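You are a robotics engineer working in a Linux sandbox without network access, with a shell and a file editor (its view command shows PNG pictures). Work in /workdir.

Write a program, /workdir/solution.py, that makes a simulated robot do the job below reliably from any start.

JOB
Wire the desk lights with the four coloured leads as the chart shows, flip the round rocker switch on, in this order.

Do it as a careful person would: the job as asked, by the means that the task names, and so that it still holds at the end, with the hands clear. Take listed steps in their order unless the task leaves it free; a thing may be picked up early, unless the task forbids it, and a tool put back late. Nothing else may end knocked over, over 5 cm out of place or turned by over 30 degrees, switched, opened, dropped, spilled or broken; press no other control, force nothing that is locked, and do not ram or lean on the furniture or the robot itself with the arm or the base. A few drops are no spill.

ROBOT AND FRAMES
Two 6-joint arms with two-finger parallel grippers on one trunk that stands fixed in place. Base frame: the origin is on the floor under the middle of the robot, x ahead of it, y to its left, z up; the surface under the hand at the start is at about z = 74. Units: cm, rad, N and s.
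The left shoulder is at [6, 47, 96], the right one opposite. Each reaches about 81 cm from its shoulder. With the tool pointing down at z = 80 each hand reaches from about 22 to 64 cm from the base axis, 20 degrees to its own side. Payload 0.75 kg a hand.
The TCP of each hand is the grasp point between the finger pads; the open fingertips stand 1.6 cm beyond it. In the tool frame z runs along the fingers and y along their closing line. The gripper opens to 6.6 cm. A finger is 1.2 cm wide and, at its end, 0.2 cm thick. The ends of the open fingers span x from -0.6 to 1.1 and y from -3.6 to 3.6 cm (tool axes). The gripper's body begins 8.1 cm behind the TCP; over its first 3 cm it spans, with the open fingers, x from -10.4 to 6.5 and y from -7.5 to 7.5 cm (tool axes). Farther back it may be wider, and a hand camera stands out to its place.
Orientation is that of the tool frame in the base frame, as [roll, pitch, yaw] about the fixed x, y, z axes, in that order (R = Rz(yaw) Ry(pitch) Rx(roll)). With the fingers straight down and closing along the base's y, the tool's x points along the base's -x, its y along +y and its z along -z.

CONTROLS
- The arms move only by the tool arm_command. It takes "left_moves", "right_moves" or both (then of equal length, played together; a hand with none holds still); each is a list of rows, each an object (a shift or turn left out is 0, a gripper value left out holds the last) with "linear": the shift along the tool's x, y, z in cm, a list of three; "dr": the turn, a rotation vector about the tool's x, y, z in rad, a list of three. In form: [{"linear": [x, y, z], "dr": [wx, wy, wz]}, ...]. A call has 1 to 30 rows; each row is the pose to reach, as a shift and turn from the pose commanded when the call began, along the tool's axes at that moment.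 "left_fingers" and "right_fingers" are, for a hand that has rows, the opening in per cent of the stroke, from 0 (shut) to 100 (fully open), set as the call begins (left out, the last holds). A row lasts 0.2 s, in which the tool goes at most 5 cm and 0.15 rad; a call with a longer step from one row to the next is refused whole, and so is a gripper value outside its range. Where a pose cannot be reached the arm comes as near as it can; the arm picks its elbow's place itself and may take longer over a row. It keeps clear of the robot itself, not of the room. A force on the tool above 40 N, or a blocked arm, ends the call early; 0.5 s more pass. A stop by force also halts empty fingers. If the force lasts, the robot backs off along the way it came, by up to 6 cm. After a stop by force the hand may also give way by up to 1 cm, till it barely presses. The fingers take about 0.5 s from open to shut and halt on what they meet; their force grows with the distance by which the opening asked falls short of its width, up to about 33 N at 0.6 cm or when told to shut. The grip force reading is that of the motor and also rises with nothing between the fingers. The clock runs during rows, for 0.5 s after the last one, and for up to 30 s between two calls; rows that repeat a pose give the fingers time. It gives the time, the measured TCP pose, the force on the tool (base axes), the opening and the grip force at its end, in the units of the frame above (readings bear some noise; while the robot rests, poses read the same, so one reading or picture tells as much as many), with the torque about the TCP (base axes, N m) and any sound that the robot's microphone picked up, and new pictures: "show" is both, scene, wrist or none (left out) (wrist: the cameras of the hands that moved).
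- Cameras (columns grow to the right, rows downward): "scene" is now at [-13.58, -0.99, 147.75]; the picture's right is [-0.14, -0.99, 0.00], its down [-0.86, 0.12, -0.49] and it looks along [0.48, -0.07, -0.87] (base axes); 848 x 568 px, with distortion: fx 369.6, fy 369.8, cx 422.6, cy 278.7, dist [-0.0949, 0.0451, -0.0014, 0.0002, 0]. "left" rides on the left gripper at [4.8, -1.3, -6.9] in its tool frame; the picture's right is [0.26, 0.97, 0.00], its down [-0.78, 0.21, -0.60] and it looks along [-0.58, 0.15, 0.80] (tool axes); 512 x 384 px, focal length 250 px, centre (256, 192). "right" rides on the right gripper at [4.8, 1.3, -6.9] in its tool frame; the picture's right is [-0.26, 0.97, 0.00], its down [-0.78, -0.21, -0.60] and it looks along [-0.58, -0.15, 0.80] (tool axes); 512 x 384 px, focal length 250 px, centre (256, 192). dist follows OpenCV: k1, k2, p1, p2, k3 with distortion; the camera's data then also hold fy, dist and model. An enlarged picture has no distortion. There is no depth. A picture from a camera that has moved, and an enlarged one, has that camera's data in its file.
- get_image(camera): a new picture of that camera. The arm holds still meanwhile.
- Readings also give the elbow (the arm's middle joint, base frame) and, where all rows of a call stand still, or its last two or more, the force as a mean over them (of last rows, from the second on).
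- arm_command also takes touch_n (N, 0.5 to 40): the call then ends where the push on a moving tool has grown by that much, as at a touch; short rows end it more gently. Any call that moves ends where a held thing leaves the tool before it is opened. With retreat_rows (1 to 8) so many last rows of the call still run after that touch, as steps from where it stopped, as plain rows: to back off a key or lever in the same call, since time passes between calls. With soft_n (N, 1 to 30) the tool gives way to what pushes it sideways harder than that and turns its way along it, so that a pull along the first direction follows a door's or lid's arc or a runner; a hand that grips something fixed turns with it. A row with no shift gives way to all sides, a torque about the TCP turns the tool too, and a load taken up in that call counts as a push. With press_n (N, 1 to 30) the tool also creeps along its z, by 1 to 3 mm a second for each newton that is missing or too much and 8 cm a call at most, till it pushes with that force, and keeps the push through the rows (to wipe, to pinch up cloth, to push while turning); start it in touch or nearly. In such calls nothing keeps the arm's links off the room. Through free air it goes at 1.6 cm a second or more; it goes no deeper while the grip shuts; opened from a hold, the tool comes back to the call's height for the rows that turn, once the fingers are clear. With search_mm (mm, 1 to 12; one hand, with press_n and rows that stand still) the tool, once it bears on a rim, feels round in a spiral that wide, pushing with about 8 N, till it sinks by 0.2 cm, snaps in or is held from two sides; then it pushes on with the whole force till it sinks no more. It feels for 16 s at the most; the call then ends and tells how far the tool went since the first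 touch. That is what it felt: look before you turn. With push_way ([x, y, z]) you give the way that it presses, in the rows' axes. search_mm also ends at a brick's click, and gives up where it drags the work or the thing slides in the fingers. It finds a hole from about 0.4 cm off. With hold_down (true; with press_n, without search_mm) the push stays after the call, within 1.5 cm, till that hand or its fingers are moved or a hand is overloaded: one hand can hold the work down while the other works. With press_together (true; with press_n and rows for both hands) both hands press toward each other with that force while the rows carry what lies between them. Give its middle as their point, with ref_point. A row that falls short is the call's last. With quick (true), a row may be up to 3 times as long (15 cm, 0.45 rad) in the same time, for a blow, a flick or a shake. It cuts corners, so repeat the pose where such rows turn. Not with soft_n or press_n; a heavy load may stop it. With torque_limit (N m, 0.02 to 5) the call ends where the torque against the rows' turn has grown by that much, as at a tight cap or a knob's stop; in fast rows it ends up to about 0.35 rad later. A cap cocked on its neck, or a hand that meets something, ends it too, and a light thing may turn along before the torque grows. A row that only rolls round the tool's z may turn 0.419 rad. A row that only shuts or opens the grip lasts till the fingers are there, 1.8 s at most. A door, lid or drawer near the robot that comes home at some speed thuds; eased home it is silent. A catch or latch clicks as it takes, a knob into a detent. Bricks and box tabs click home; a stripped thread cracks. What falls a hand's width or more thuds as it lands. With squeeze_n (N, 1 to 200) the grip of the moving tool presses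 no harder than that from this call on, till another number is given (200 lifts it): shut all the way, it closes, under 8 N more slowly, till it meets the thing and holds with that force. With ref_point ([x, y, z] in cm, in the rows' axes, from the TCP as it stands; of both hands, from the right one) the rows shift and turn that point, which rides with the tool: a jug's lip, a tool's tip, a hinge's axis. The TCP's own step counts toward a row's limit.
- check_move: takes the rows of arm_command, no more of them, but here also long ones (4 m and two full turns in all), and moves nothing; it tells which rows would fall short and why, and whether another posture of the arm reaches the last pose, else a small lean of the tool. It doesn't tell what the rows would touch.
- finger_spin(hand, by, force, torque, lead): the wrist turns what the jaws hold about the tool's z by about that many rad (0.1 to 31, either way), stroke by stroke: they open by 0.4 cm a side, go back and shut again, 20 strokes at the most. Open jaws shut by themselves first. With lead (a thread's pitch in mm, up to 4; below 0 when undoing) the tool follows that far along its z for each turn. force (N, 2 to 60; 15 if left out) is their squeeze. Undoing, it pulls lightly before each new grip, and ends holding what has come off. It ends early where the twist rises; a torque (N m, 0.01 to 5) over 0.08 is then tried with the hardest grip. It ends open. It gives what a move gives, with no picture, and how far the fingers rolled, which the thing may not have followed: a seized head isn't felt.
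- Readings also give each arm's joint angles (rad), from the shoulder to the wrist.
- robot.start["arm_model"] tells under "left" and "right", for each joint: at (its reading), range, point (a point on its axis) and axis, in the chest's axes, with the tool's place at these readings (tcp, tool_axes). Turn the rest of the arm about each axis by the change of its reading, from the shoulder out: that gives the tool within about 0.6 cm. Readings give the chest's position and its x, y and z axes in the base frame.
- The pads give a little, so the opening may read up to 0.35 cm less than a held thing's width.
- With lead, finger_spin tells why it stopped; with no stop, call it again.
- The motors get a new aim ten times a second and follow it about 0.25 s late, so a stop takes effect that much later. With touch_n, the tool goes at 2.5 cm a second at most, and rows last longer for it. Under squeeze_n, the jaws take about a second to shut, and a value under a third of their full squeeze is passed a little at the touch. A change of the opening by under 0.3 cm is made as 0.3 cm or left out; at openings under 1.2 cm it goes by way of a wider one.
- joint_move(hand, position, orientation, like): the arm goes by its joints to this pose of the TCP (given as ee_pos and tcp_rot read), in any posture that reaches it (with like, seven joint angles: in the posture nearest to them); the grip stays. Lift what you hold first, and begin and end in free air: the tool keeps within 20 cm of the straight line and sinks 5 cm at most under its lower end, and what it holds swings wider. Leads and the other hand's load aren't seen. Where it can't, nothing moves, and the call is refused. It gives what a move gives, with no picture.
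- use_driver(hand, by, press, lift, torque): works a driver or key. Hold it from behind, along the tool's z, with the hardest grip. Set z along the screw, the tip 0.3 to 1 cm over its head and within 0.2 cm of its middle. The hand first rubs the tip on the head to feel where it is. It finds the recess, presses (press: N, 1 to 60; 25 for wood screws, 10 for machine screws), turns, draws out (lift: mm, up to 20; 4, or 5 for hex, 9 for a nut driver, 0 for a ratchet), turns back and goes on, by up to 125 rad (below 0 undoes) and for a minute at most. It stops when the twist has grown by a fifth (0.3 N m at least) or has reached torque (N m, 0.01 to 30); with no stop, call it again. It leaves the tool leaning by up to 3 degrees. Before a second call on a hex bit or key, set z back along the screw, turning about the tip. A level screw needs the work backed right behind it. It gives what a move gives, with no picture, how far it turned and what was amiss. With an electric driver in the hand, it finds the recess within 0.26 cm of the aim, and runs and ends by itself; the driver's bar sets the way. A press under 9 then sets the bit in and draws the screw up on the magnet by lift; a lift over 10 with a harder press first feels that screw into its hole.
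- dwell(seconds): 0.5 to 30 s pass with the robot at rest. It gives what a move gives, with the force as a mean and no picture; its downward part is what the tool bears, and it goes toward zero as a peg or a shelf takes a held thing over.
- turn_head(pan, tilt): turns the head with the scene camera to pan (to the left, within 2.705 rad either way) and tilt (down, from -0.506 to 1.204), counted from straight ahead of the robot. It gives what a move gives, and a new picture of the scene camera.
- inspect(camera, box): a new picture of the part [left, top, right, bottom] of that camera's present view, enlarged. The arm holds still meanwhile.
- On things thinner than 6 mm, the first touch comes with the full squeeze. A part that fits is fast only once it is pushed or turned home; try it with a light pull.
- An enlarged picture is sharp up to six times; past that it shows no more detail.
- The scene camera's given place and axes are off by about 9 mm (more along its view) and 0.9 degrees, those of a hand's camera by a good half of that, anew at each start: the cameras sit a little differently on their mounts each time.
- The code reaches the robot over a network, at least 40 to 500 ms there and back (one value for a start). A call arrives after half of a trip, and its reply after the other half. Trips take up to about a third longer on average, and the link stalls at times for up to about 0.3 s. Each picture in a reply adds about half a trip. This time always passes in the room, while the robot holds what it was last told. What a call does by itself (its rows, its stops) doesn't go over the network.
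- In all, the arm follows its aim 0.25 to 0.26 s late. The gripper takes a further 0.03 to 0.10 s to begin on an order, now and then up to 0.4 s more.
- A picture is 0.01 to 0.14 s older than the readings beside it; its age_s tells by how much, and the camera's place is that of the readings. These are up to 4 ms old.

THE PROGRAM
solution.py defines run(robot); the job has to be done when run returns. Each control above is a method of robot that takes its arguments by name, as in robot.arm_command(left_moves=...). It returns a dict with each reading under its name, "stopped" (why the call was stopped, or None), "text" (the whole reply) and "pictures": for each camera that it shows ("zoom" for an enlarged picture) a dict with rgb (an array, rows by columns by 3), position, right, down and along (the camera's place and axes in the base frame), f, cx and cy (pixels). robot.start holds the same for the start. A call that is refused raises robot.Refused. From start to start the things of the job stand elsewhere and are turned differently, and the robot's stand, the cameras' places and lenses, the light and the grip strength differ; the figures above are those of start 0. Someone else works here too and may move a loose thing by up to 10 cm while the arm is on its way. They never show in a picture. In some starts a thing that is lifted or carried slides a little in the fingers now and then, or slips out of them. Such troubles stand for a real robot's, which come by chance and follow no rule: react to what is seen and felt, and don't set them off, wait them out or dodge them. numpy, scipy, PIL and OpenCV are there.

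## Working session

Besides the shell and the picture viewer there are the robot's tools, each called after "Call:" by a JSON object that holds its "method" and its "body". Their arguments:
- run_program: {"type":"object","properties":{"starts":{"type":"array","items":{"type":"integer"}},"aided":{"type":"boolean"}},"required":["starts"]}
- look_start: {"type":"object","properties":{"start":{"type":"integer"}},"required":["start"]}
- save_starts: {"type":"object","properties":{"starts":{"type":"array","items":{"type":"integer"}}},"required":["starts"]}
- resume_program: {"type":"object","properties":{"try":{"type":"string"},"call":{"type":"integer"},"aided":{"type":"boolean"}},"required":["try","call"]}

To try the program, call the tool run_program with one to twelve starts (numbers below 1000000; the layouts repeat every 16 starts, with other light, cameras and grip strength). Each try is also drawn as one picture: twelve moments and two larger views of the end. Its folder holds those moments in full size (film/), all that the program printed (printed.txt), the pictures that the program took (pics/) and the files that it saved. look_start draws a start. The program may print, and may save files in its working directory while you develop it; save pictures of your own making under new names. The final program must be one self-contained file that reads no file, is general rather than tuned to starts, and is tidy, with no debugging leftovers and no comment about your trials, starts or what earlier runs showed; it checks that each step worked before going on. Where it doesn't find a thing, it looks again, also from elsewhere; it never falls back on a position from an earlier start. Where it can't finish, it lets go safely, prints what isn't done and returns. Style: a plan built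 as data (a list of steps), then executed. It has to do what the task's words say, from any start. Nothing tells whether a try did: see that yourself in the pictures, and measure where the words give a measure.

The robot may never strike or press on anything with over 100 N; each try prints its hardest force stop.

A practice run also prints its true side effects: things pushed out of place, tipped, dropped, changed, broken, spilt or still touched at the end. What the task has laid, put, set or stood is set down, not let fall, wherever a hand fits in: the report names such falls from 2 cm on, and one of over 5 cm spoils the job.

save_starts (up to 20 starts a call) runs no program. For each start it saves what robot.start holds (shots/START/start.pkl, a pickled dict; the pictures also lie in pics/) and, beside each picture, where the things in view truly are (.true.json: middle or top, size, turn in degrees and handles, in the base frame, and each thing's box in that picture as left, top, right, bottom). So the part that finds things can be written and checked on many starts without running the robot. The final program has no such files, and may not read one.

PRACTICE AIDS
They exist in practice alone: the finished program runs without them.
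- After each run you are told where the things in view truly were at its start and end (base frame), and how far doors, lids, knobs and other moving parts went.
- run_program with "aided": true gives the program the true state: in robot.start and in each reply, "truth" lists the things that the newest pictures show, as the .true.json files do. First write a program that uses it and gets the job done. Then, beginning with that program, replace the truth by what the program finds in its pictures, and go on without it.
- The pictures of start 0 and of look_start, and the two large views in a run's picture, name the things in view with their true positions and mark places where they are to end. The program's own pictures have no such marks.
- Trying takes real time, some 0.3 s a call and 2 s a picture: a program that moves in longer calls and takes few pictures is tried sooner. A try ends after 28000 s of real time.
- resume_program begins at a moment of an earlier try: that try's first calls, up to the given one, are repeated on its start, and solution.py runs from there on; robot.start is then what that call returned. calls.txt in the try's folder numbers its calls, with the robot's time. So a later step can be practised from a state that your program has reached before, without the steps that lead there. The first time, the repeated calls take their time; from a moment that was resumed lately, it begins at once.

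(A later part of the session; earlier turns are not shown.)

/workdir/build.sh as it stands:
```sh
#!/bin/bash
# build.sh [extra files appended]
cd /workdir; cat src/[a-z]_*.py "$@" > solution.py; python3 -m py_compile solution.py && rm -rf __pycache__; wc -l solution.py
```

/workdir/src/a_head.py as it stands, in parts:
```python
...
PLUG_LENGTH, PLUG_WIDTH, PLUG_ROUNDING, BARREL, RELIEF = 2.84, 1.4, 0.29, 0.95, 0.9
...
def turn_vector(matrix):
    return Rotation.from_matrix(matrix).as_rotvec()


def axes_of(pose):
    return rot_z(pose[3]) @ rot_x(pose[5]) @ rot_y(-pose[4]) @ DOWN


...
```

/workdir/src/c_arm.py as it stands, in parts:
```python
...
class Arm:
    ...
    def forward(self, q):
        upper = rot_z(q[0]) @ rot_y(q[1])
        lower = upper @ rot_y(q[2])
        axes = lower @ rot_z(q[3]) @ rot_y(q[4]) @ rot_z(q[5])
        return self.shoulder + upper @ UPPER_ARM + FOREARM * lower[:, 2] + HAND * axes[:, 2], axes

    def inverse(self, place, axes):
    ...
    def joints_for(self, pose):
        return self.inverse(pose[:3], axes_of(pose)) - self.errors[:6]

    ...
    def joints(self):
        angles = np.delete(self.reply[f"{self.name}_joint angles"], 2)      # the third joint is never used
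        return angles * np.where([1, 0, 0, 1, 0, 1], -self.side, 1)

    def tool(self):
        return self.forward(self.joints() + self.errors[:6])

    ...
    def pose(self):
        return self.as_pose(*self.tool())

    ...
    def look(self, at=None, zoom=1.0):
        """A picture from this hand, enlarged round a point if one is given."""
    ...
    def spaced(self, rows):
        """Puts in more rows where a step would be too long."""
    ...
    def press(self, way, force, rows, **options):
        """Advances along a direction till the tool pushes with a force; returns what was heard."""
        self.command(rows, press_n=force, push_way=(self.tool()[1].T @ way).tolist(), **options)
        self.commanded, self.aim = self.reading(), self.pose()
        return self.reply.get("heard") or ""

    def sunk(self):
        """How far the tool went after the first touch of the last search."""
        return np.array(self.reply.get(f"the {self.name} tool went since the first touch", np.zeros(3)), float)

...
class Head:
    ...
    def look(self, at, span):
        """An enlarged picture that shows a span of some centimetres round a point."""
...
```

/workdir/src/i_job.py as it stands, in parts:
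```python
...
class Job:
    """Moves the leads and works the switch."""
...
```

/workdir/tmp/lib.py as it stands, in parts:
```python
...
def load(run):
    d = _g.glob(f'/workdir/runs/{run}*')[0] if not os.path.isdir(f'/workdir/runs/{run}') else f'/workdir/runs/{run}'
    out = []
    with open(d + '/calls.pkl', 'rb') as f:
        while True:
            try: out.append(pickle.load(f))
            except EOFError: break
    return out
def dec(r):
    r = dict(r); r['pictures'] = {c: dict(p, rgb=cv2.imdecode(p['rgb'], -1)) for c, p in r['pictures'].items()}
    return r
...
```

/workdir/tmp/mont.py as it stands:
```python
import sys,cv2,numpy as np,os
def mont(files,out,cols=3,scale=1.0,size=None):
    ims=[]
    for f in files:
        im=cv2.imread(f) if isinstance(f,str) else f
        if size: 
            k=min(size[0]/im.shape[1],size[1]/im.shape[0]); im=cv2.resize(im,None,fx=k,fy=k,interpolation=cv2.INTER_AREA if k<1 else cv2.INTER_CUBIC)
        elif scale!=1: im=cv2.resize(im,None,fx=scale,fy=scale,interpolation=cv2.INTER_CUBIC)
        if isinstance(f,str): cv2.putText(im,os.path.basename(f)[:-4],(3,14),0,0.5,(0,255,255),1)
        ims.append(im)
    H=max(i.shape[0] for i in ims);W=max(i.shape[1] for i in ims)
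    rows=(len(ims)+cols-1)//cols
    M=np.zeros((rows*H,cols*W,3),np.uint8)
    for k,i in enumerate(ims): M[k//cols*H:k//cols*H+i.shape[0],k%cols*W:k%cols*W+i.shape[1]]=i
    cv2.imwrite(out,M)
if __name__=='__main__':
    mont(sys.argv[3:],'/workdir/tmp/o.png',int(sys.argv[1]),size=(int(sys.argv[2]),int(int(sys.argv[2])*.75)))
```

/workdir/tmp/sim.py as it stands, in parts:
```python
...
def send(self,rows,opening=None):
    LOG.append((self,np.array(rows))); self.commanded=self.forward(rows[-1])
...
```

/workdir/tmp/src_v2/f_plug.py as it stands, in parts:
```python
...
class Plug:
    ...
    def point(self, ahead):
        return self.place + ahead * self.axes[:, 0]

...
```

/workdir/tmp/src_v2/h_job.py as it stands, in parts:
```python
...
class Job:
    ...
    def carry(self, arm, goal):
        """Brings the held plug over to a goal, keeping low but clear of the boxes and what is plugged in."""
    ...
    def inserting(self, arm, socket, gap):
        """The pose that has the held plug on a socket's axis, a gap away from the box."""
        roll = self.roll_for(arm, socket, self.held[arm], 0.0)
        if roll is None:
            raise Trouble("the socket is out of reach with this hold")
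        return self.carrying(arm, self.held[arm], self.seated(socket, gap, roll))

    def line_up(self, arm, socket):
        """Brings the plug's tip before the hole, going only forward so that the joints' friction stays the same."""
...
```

View /workdir/runs/013_start0/film.png

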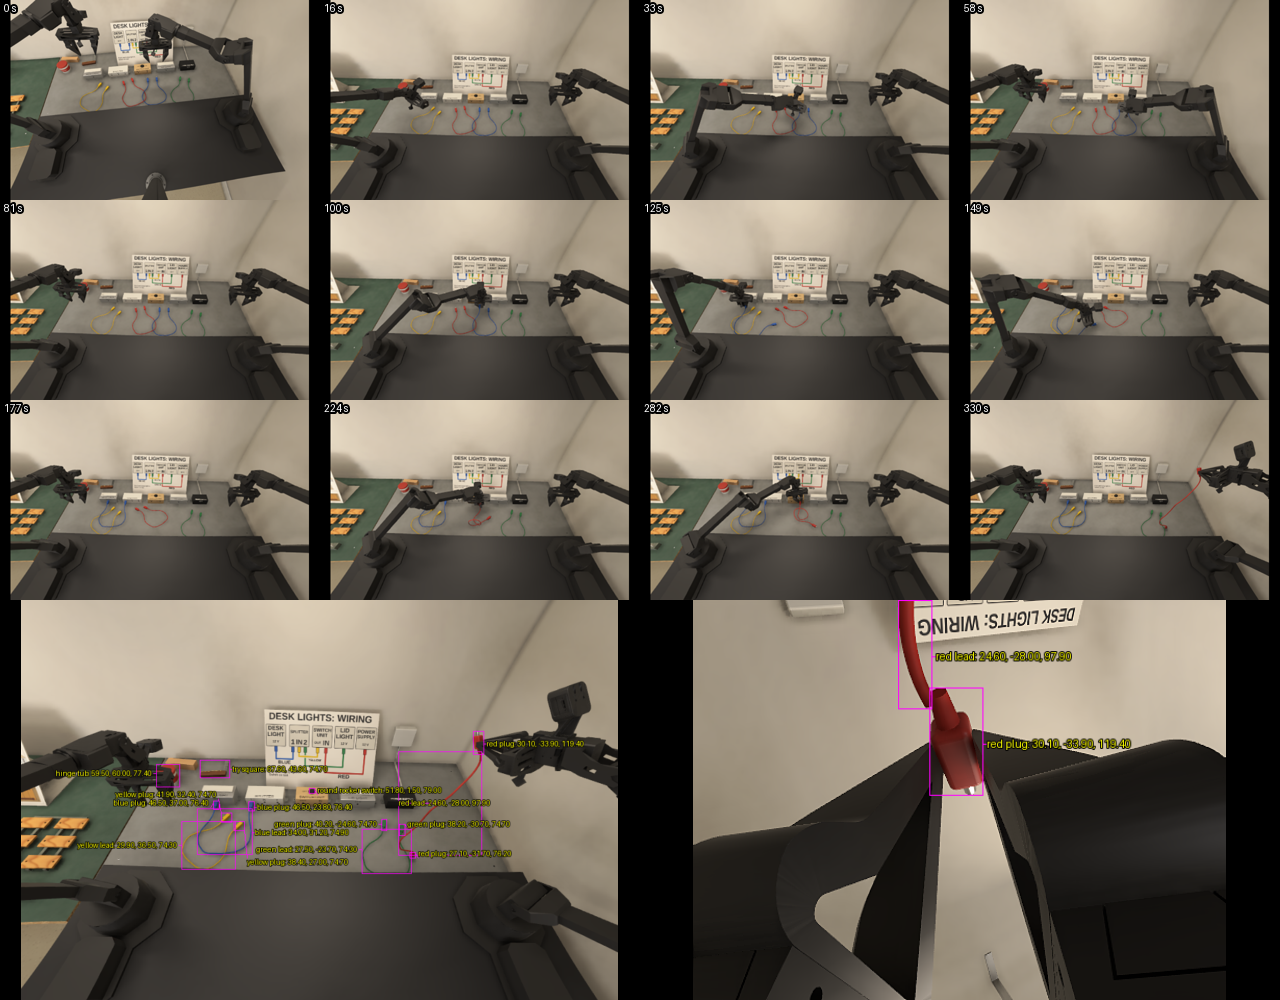

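```bash
cd /workdir && cp -r src tmp/src_v3 && cat > tmp/x5.py <<'EOF'
REPLAY=('013_start0',146)
def jac(arm,q,tip):
    p,a=arm.forward(q); J=np.zeros((6,6))
    for i in range(6):
        d=q.copy(); d[i]+=1e-5; p2,a2=arm.forward(d); J[:3,i]=(p2+a2@tip-p-a@tip)/1e-5/100; J[3:,i]=turn_vector(a2@a.T)/1e-5
    return J
_ins=Job.insert
class Done(Exception): pass
def insert(self,arm,socket):
    if socket!=5: return _ins(self,arm,socket)
    np.set_printoptions(precision=3,suppress=True)
    self.carry(arm,self.inserting(arm,socket,4)); self.line_up(arm,socket)
    aim=arm.aim.copy(); base=arm.inverse(*arm.commanded)-arm.joints_for(aim); print('base',base,'force',arm.reply['left_force'],arm.reply['left_torque'])
    print(arm.press(self.desk.inward,9,[{}]*5,search_mm=4), arm.sunk(), arm.pose()-aim, arm.reply['left_force'])
    tip=self.held[arm].point(PLUG_LENGTH/2+0.5)
    p,a=arm.tool(); ref=aim.copy(); ref[:3]=p+a@tip-axes_of(aim)@tip
    q0=arm.joints_for(ref); J=jac(arm,q0,tip); K=np.array([150,265,227,20,37,20.]); arm.aim=ref
    for F in (0,5,10,15,20,25,30,15,0):
        q=q0+base+J[:3].T@(F*self.desk.inward)/K
        try: arm.send(arm.spaced([q,q,q,q]))
        except Trouble as t: print(t); break
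        r=arm.reply; w=np.r_[r['left_mean force'],r['left_torque']]; p,a=arm.tool()
        print(F,r.get('heard'),'w',w,'\n   e',q-base-arm.joints(),'tau',-jac(arm,q0,np.zeros(3)).T@w,'\n   tip',p+a@tip-ref[:3]-axes_of(ref)@tip,'ang',np.degrees(arm.pose()-ref)[3:])
        if F in (0,25): arm.look(p,2.0); self.desk.head.look(p,15)
    raise Done
Job.insert=insert
EOF
./build.sh tmp/dev.py tmp/trace.py tmp/x5.py
```

```text
1622 solution.py
```

Call:
{"method": "resume_program", "body": {"try": "013_start0", "call": 146}}

```text
start 0: the program ran to its end; ended at 263 s after 12 calls; force stops 1, the hardest at 52 N; side effects: red lead a is still touched; picture: runs/014_start0/film.png
truly, at the start (base frame, cm): blue lead middle [29.4, -4.5, 74.3]; blue plug middle [41.8, -1.4, 74.7], turned -92.0 degrees; blue plug middle [41.8, -7.9, 74.7], turned -91.0 degrees; red lead middle [30.3, 8.9, 74.3]; red plug middle [41.3, 15.6, 74.7], turned -73.0 degrees; red plug middle [43.1, 9.4, 74.7], turned -73.0 degrees; green lead middle [27.5, -23.7, 74.3]; green plug middle [40.2, -24.6, 74.7], turned -108.0 degrees; green plug middle [38.2, -30.7, 74.7], turned -108.0 degrees; yellow lead middle [29.9, 36.5, 74.3]; yellow plug middle [41.9, 32.4, 74.7], turned -123.0 degrees; yellow plug middle [38.4, 27.0, 74.7], turned -123.0 degrees; round rocker switch middle [51.8, 1.5, 79.0], turned to -10.0 degrees (shut -10.0, open 10.0); wiring chart middle [65.2, -1.4, 87.3], turned -91.0 degrees
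truly, at the end (base frame, cm): blue lead middle [34.0, 31.2, 74.9]; blue plug middle [46.5, 37.0, 76.4], turned -90.0 degrees; blue plug middle [46.5, 23.8, 76.4], turned -90.0 degrees; red lead middle [35.2, 0.1, 76.6]; red plug middle [46.5, -1.7, 76.4], turned -91.0 degrees; red plug middle [34.5, -8.9, 74.8], turned 111.0 degrees; green lead middle [27.5, -23.7, 74.3]; green plug middle [40.2, -24.6, 74.7], turned -108.0 degrees; green plug middle [38.2, -30.7, 74.7], turned -108.0 degrees; yellow lead middle [29.9, 36.5, 74.3]; yellow plug middle [41.9, 32.4, 74.7], turned -123.0 degrees; yellow plug middle [38.4, 27.0, 74.7], turned -124.0 degrees; round rocker switch middle [51.8, 1.5, 79.0], turned to -10.0 degrees (shut -10.0, open 10.0); wiring chart middle [65.2, -1.4, 87.3], turned -91.0 degrees
truly, parts that move: round rocker switch turns from -10 (shut) to 10 (open) degrees: -10 at the start, -10 to -10 on the way, -10 at the end
real 68
```

```bash
cd /workdir && tail -n 32 runs/014_start0/log.txt | cut -c1-220
```

```text
   e [ 0.043 -0.008 -0.005  0.031 -0.034  0.009] tau [ 4.003  0.566 -3.028  1.534 -3.27   0.294] 
   tip [ 0.031 -0.068  0.058] ang [-1.046  1.607  1.311]
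15 None w [-28.23  20.21  -1.     0.11   0.66   0.26] 
   e [ 0.065 -0.01  -0.011  0.044 -0.049  0.015] tau [  5.171  -7.16  -10.322   2.314  -6.808   0.327] 
   tip [ 0.075 -0.034  0.099] ang [-1.548  2.462  2.043]
20 None w [-25.5   14.04   2.78   0.16   0.49   0.38] 
   e [ 0.083 -0.012 -0.025  0.047 -0.038  0.024] tau [ 6.232 -3.532 -7.106  2.356 -5.279  0.401] 
   tip [ 0.541 -0.096  0.099] ang [-2.337  4.306  2.171]
25 None w [-33.14  17.22  -1.66   0.21   0.8    0.5 ] 
   e [ 0.106 -0.015 -0.034  0.059 -0.053  0.036] tau [  8.509  -7.865 -10.908   3.383  -7.088   0.553] 
   tip [ 0.471 -0.118  0.097] ang [-2.618  5.115  2.83 ]
   [call 158] STOP stopped in row 2 (left hand): the force on the tool passed its limit at 52 N (the readings are from after the stop); the commanded pose is now the measured one
stopped in row 2 (left hand): the force on the tool passed its limit at 52 N (the readings are from after the stop); the commanded pose is now the measured one
Traceback (most recent call last):
  File "solution.py", line 1592, in run
    try: _run(_R[0])
         ~~~~^^^^^^^
  File "solution.py", line 1519, in run
    left = [step.what for step in execute(job, wiring(job))]
                                  ~~~~~~~^^^^^^^^^^^^^^^^^^
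  File "solution.py", line 1501, in execute
    step.action(attempt)
    ~~~~~~~~~~~^^^^^^^^^
  File "solution.py", line 1383, in wire
    self.lay_out(colour, survey)
    ~~~~~~~~~~~~^^^^^^^^^^^^^^^^
  File "solution.py", line 1346, in lay_out
    self.insert(arm, socket)
    ~~~~~~~~~~~^^^^^^^^^^^^^
  File "solution.py", line 1621, in insert
    raise Done
<run_path>.Done
```

```bash
cd /workdir && grep -n -A28 '^base' runs/014_start0/log.txt | cut -c1-200; python3 - <<'EOF'
exec(open('/workdir/tmp/lib.py').read())
calls=load('014_start0')
ims=[cv2.resize(cv2.cvtColor(dec(r)['pictures']['zoom']['rgb'],cv2.COLOR_RGB2BGR),(600,420)) for n,kw,r in calls[147:] if n=='inspect']
mont(ims,'tmp/o.png',2)
for n,kw,r in calls[147:]:
    if n=='arm_command': print(r.get('heard'), r['left_force'], r['left_ee_pos'])
EOF
```

```text
34:base [ 0.004 -0.007 -0.018 -0.     0.004  0.003] force [-5.0, 6.6, 0.7] [-0.08, -0.09, -0.03]
35-[146] press 4 miss [-0.008  0.011 -0.034] pose [-0. 16. -8.]
36-   [call 147] STOP stopped in row 5 (left hand): it sank and bears again, or is held from two sides; the commanded pose is now the measured one
37-   [call 147] heard: snap
38-[147]   press -> snap went [1.04 0.14 0.25] t 252.2
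39-snap [1.04 0.14 0.25] [ 1.364 -0.002  0.124 -0.016 -0.063  0.051] [3.4, -4.3, 4.9]
40-0 None w [-0.29 -1.56  2.77  0.15  0.12  0.14] 
41-   e [-0.002 -0.005  0.014  0.006 -0.012  0.   ] tau [0.631 1.741 1.052 0.181 0.163 0.115] 
42-   tip [0.057 0.003 0.045] ang [ 0.37  -0.347  0.003]
43-5 None w [-8.87  5.38 -3.41  0.16  0.44  0.1 ] 
44-   e [ 0.02  -0.006  0.006  0.022 -0.026  0.004] tau [ 1.999 -4.302 -4.326  0.984 -2.395  0.126] 
45-   tip [ 0.017 -0.042  0.127] ang [-0.212  0.454  0.56 ]
46-10 None w [-16.01   8.49   6.53   0.25   0.56   0.28] 
47-   e [ 0.043 -0.008 -0.005  0.031 -0.034  0.009] tau [ 4.003  0.566 -3.028  1.534 -3.27   0.294] 
48-   tip [ 0.031 -0.068  0.058] ang [-1.046  1.607  1.311]
49-15 None w [-28.23  20.21  -1.     0.11   0.66   0.26] 
50-   e [ 0.065 -0.01  -0.011  0.044 -0.049  0.015] tau [  5.171  -7.16  -10.322   2.314  -6.808   0.327] 
51-   tip [ 0.075 -0.034  0.099] ang [-1.548  2.462  2.043]
52-20 None w [-25.5   14.04   2.78   0.16   0.49   0.38] 
53-   e [ 0.083 -0.012 -0.025  0.047 -0.038  0.024] tau [ 6.232 -3.532 -7.106  2.356 -5.279  0.401] 
54-   tip [ 0.541 -0.096  0.099] ang [-2.337  4.306  2.171]
55-25 None w [-33.14  17.22  -1.66   0.21   0.8    0.5 ] 
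56-   e [ 0.106 -0.015 -0.034  0.059 -0.053  0.036] tau [  8.509  -7.865 -10.908   3.383  -7.088   0.553] 
57-   tip [ 0.471 -0.118  0.097] ang [-2.618  5.115  2.83 ]
58-   [call 158] STOP stopped in row 2 (left hand): the force on the tool passed its limit at 52 N (the readings are from after the stop); the commanded pose is now the measured one
59-stopped in row 2 (left hand): the force on the tool passed its limit at 52 N (the readings are from after the stop); the commanded pose is now the measured one
60-Traceback (most recent call last):
61-  File "solution.py", line 1592, in run
62-    try: _run(_R[0])
snap [3.4, -4.3, 4.9] [46.55, -1.35, 78.08]
None [-0.1, -1.7, 1.3] [46.5, -1.26, 77.95]
None [-9.5, 6.5, -1.8] [46.49, -1.24, 77.92]
None [-16.4, 8.7, 5.0] [46.49, -1.25, 77.83]
None [-29.3, 21.4, 0.8] [46.51, -1.25, 77.87]
None [-25.7, 15.3, 1.6] [46.9, -1.22, 77.76]
None [-33.6, 17.9, 0.2] [46.92, -1.22, 77.74]
None [-33.4, 21.0, -0.3] [47.24, -1.18, 77.8]
```

View /workdir/tmp/o.png

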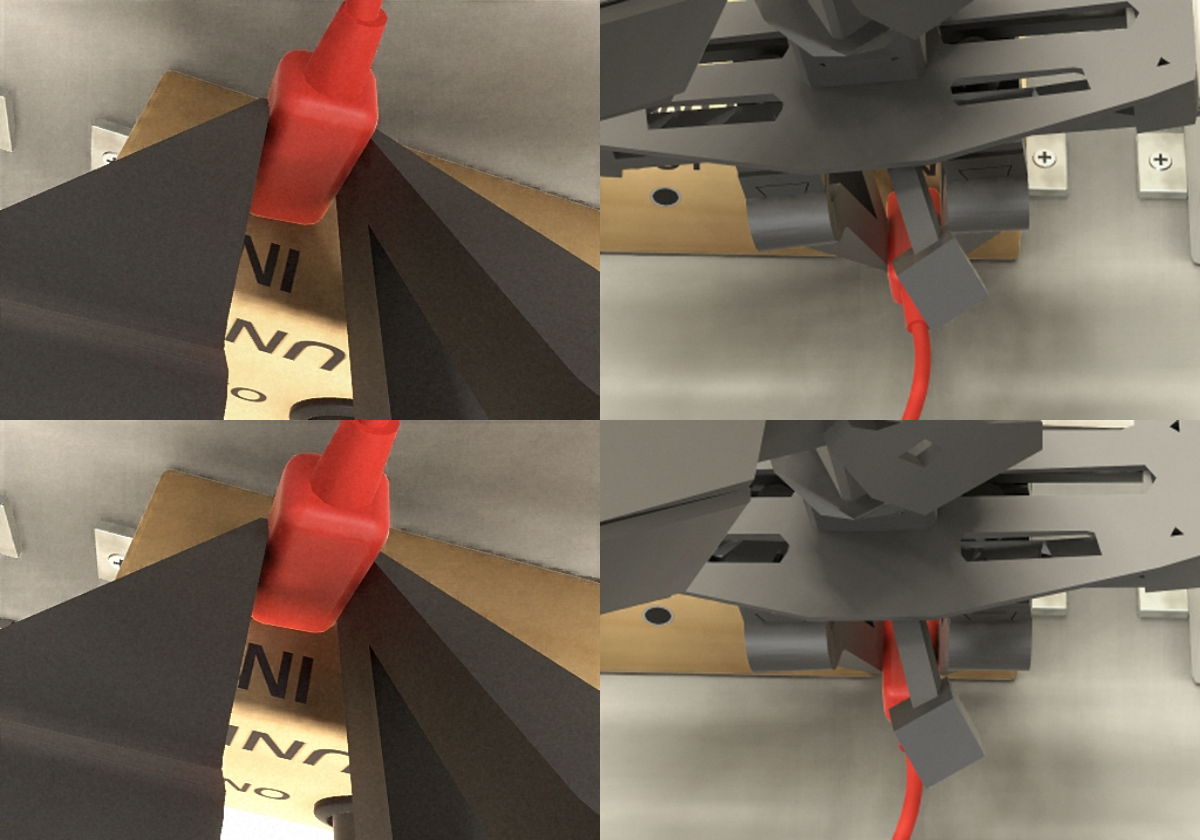

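```bash
cd /workdir && sed -i 's/self.desk.inward,9,/self.desk.inward,22,/; s/K=np.array(\[150,265,227,20,37,20.\])/K=np.array([75,400,260,55,150,15.])/; s/for F in (0,5,10,15,20,25,30,15,0)/for F in (0,5,10,15,20,25,30,20,10,0)/; /if F in (0,25)/d' tmp/x5.py && ./build.sh tmp/dev.py tmp/trace.py tmp/x5.py
```

```text
1621 solution.py
```

Call:
{"method": "resume_program", "body": {"try": "013_start0", "call": 146}}

```text
start 0: the program ran to its end; ended at 257 s after 6 calls; force stops 1, the hardest at 40 N; side effects: red lead a is still touched; picture: runs/015_start0/film.png
truly, at the start (base frame, cm): blue lead middle [29.4, -4.5, 74.3]; blue plug middle [41.8, -1.4, 74.7], turned -92.0 degrees; blue plug middle [41.8, -7.9, 74.7], turned -91.0 degrees; red lead middle [30.3, 8.9, 74.3]; red plug middle [41.3, 15.6, 74.7], turned -73.0 degrees; red plug middle [43.1, 9.4, 74.7], turned -73.0 degrees; green lead middle [27.5, -23.7, 74.3]; green plug middle [40.2, -24.6, 74.7], turned -108.0 degrees; green plug middle [38.2, -30.7, 74.7], turned -108.0 degrees; yellow lead middle [29.9, 36.5, 74.3]; yellow plug middle [41.9, 32.4, 74.7], turned -123.0 degrees; yellow plug middle [38.4, 27.0, 74.7], turned -123.0 degrees; round rocker switch middle [51.8, 1.5, 79.0], turned to -10.0 degrees (shut -10.0, open 10.0); wiring chart middle [65.2, -1.4, 87.3], turned -91.0 degrees
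truly, at the end (base frame, cm): blue lead middle [34.0, 31.2, 74.9]; blue plug middle [46.5, 23.8, 76.4], turned -90.0 degrees; red lead middle [34.8, 0.0, 76.3]; red plug middle [46.1, -1.8, 76.0], turned -88.0 degrees; red plug middle [34.7, -8.7, 74.8], turned 117.0 degrees; green lead middle [27.5, -23.7, 74.3]; green plug middle [40.2, -24.6, 74.7], turned -108.0 degrees; green plug middle [38.2, -30.7, 74.7], turned -108.0 degrees; yellow lead middle [29.9, 36.5, 74.3]; yellow plug middle [38.4, 27.0, 74.7], turned -124.0 degrees; round rocker switch middle [51.8, 1.5, 79.0], turned to -10.0 degrees (shut -10.0, open 10.0); wiring chart middle [65.2, -1.4, 87.3], turned -91.0 degrees
truly, parts that move: round rocker switch turns from -10 (shut) to 10 (open) degrees: -10 at the start, -10 to -10 on the way, -10 at the end
real 57
```

```bash
cd /workdir && grep -A38 '^base' runs/015_start0/log.txt | cut -c1-160 | grep -v 'File\|Trace\|\^\^'
```

```text
base [ 0.004 -0.007 -0.018 -0.     0.004  0.003] force [-5.0, 6.6, 0.7] [-0.08, -0.09, -0.03]
[146] press 4 miss [-0.008  0.011 -0.034] pose [-0. 16. -8.]
   [call 147] STOP stopped in row 5 (left hand): the force on the tool passed its limit at 40 N (the readings are from after the stop); the commanded pose is no
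[147]   press ->  went [ 0.5   0.07 -0.2 ] t 249.7
 [ 0.5   0.07 -0.2 ] [ 0.831 -0.028 -0.313 -0.015 -0.072  0.046] [-5.1, 7.3, -2.5]
0 None w [-1.15 -0.65  3.31  0.15  0.11  0.15] 
   e [ 0.001 -0.013  0.027  0.006 -0.024  0.009] tau [ 0.664  1.851  0.881  0.193 -0.037  0.123] 
   tip [-0.072 -0.094 -0.055] ang [ 0.848 -0.605  0.161]
5 None w [-10.73   6.26   0.23  -0.04   0.     0.14] 
   e [ 0.031 -0.01   0.018  0.02  -0.022  0.007] tau [ 2.537 -1.962 -3.244  0.891 -2.108  0.144] 
   tip [ 0.033 -0.075  0.06 ] ang [ 0.798 -0.483 -0.079]
10 None w [-11.71   0.47   2.9    0.08   0.24   0.16] 
   e [ 0.064 -0.012  0.014  0.032 -0.025  0.008] tau [ 5.302  0.206 -1.423  1.622 -1.374  0.171] 
   tip [ 0.058 -0.084  0.07 ] ang [ 0.76  -0.408 -0.095]
15 None w [-17.5    2.5   -1.09   0.03   0.4    0.14] 
   e [ 0.096 -0.013  0.009  0.043 -0.026  0.008] tau [ 7.305 -3.306 -4.334  2.411 -2.579  0.19 ] 
   tip [ 0.072 -0.054  0.021] ang [ 0.693 -0.326 -0.033]
   [call 152] STOP stopped in row 4 (left hand): the arm was blocked; the commanded pose is now the measured one
stopped in row 4 (left hand): the arm was blocked; the commanded pose is now the measured one
    try: _run(_R[0])
    left = [step.what for step in execute(job, wiring(job))]
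    step.action(attempt)
    self.lay_out(colour, survey)
    self.insert(arm, socket)
    raise Done
<run_path>.Done
```

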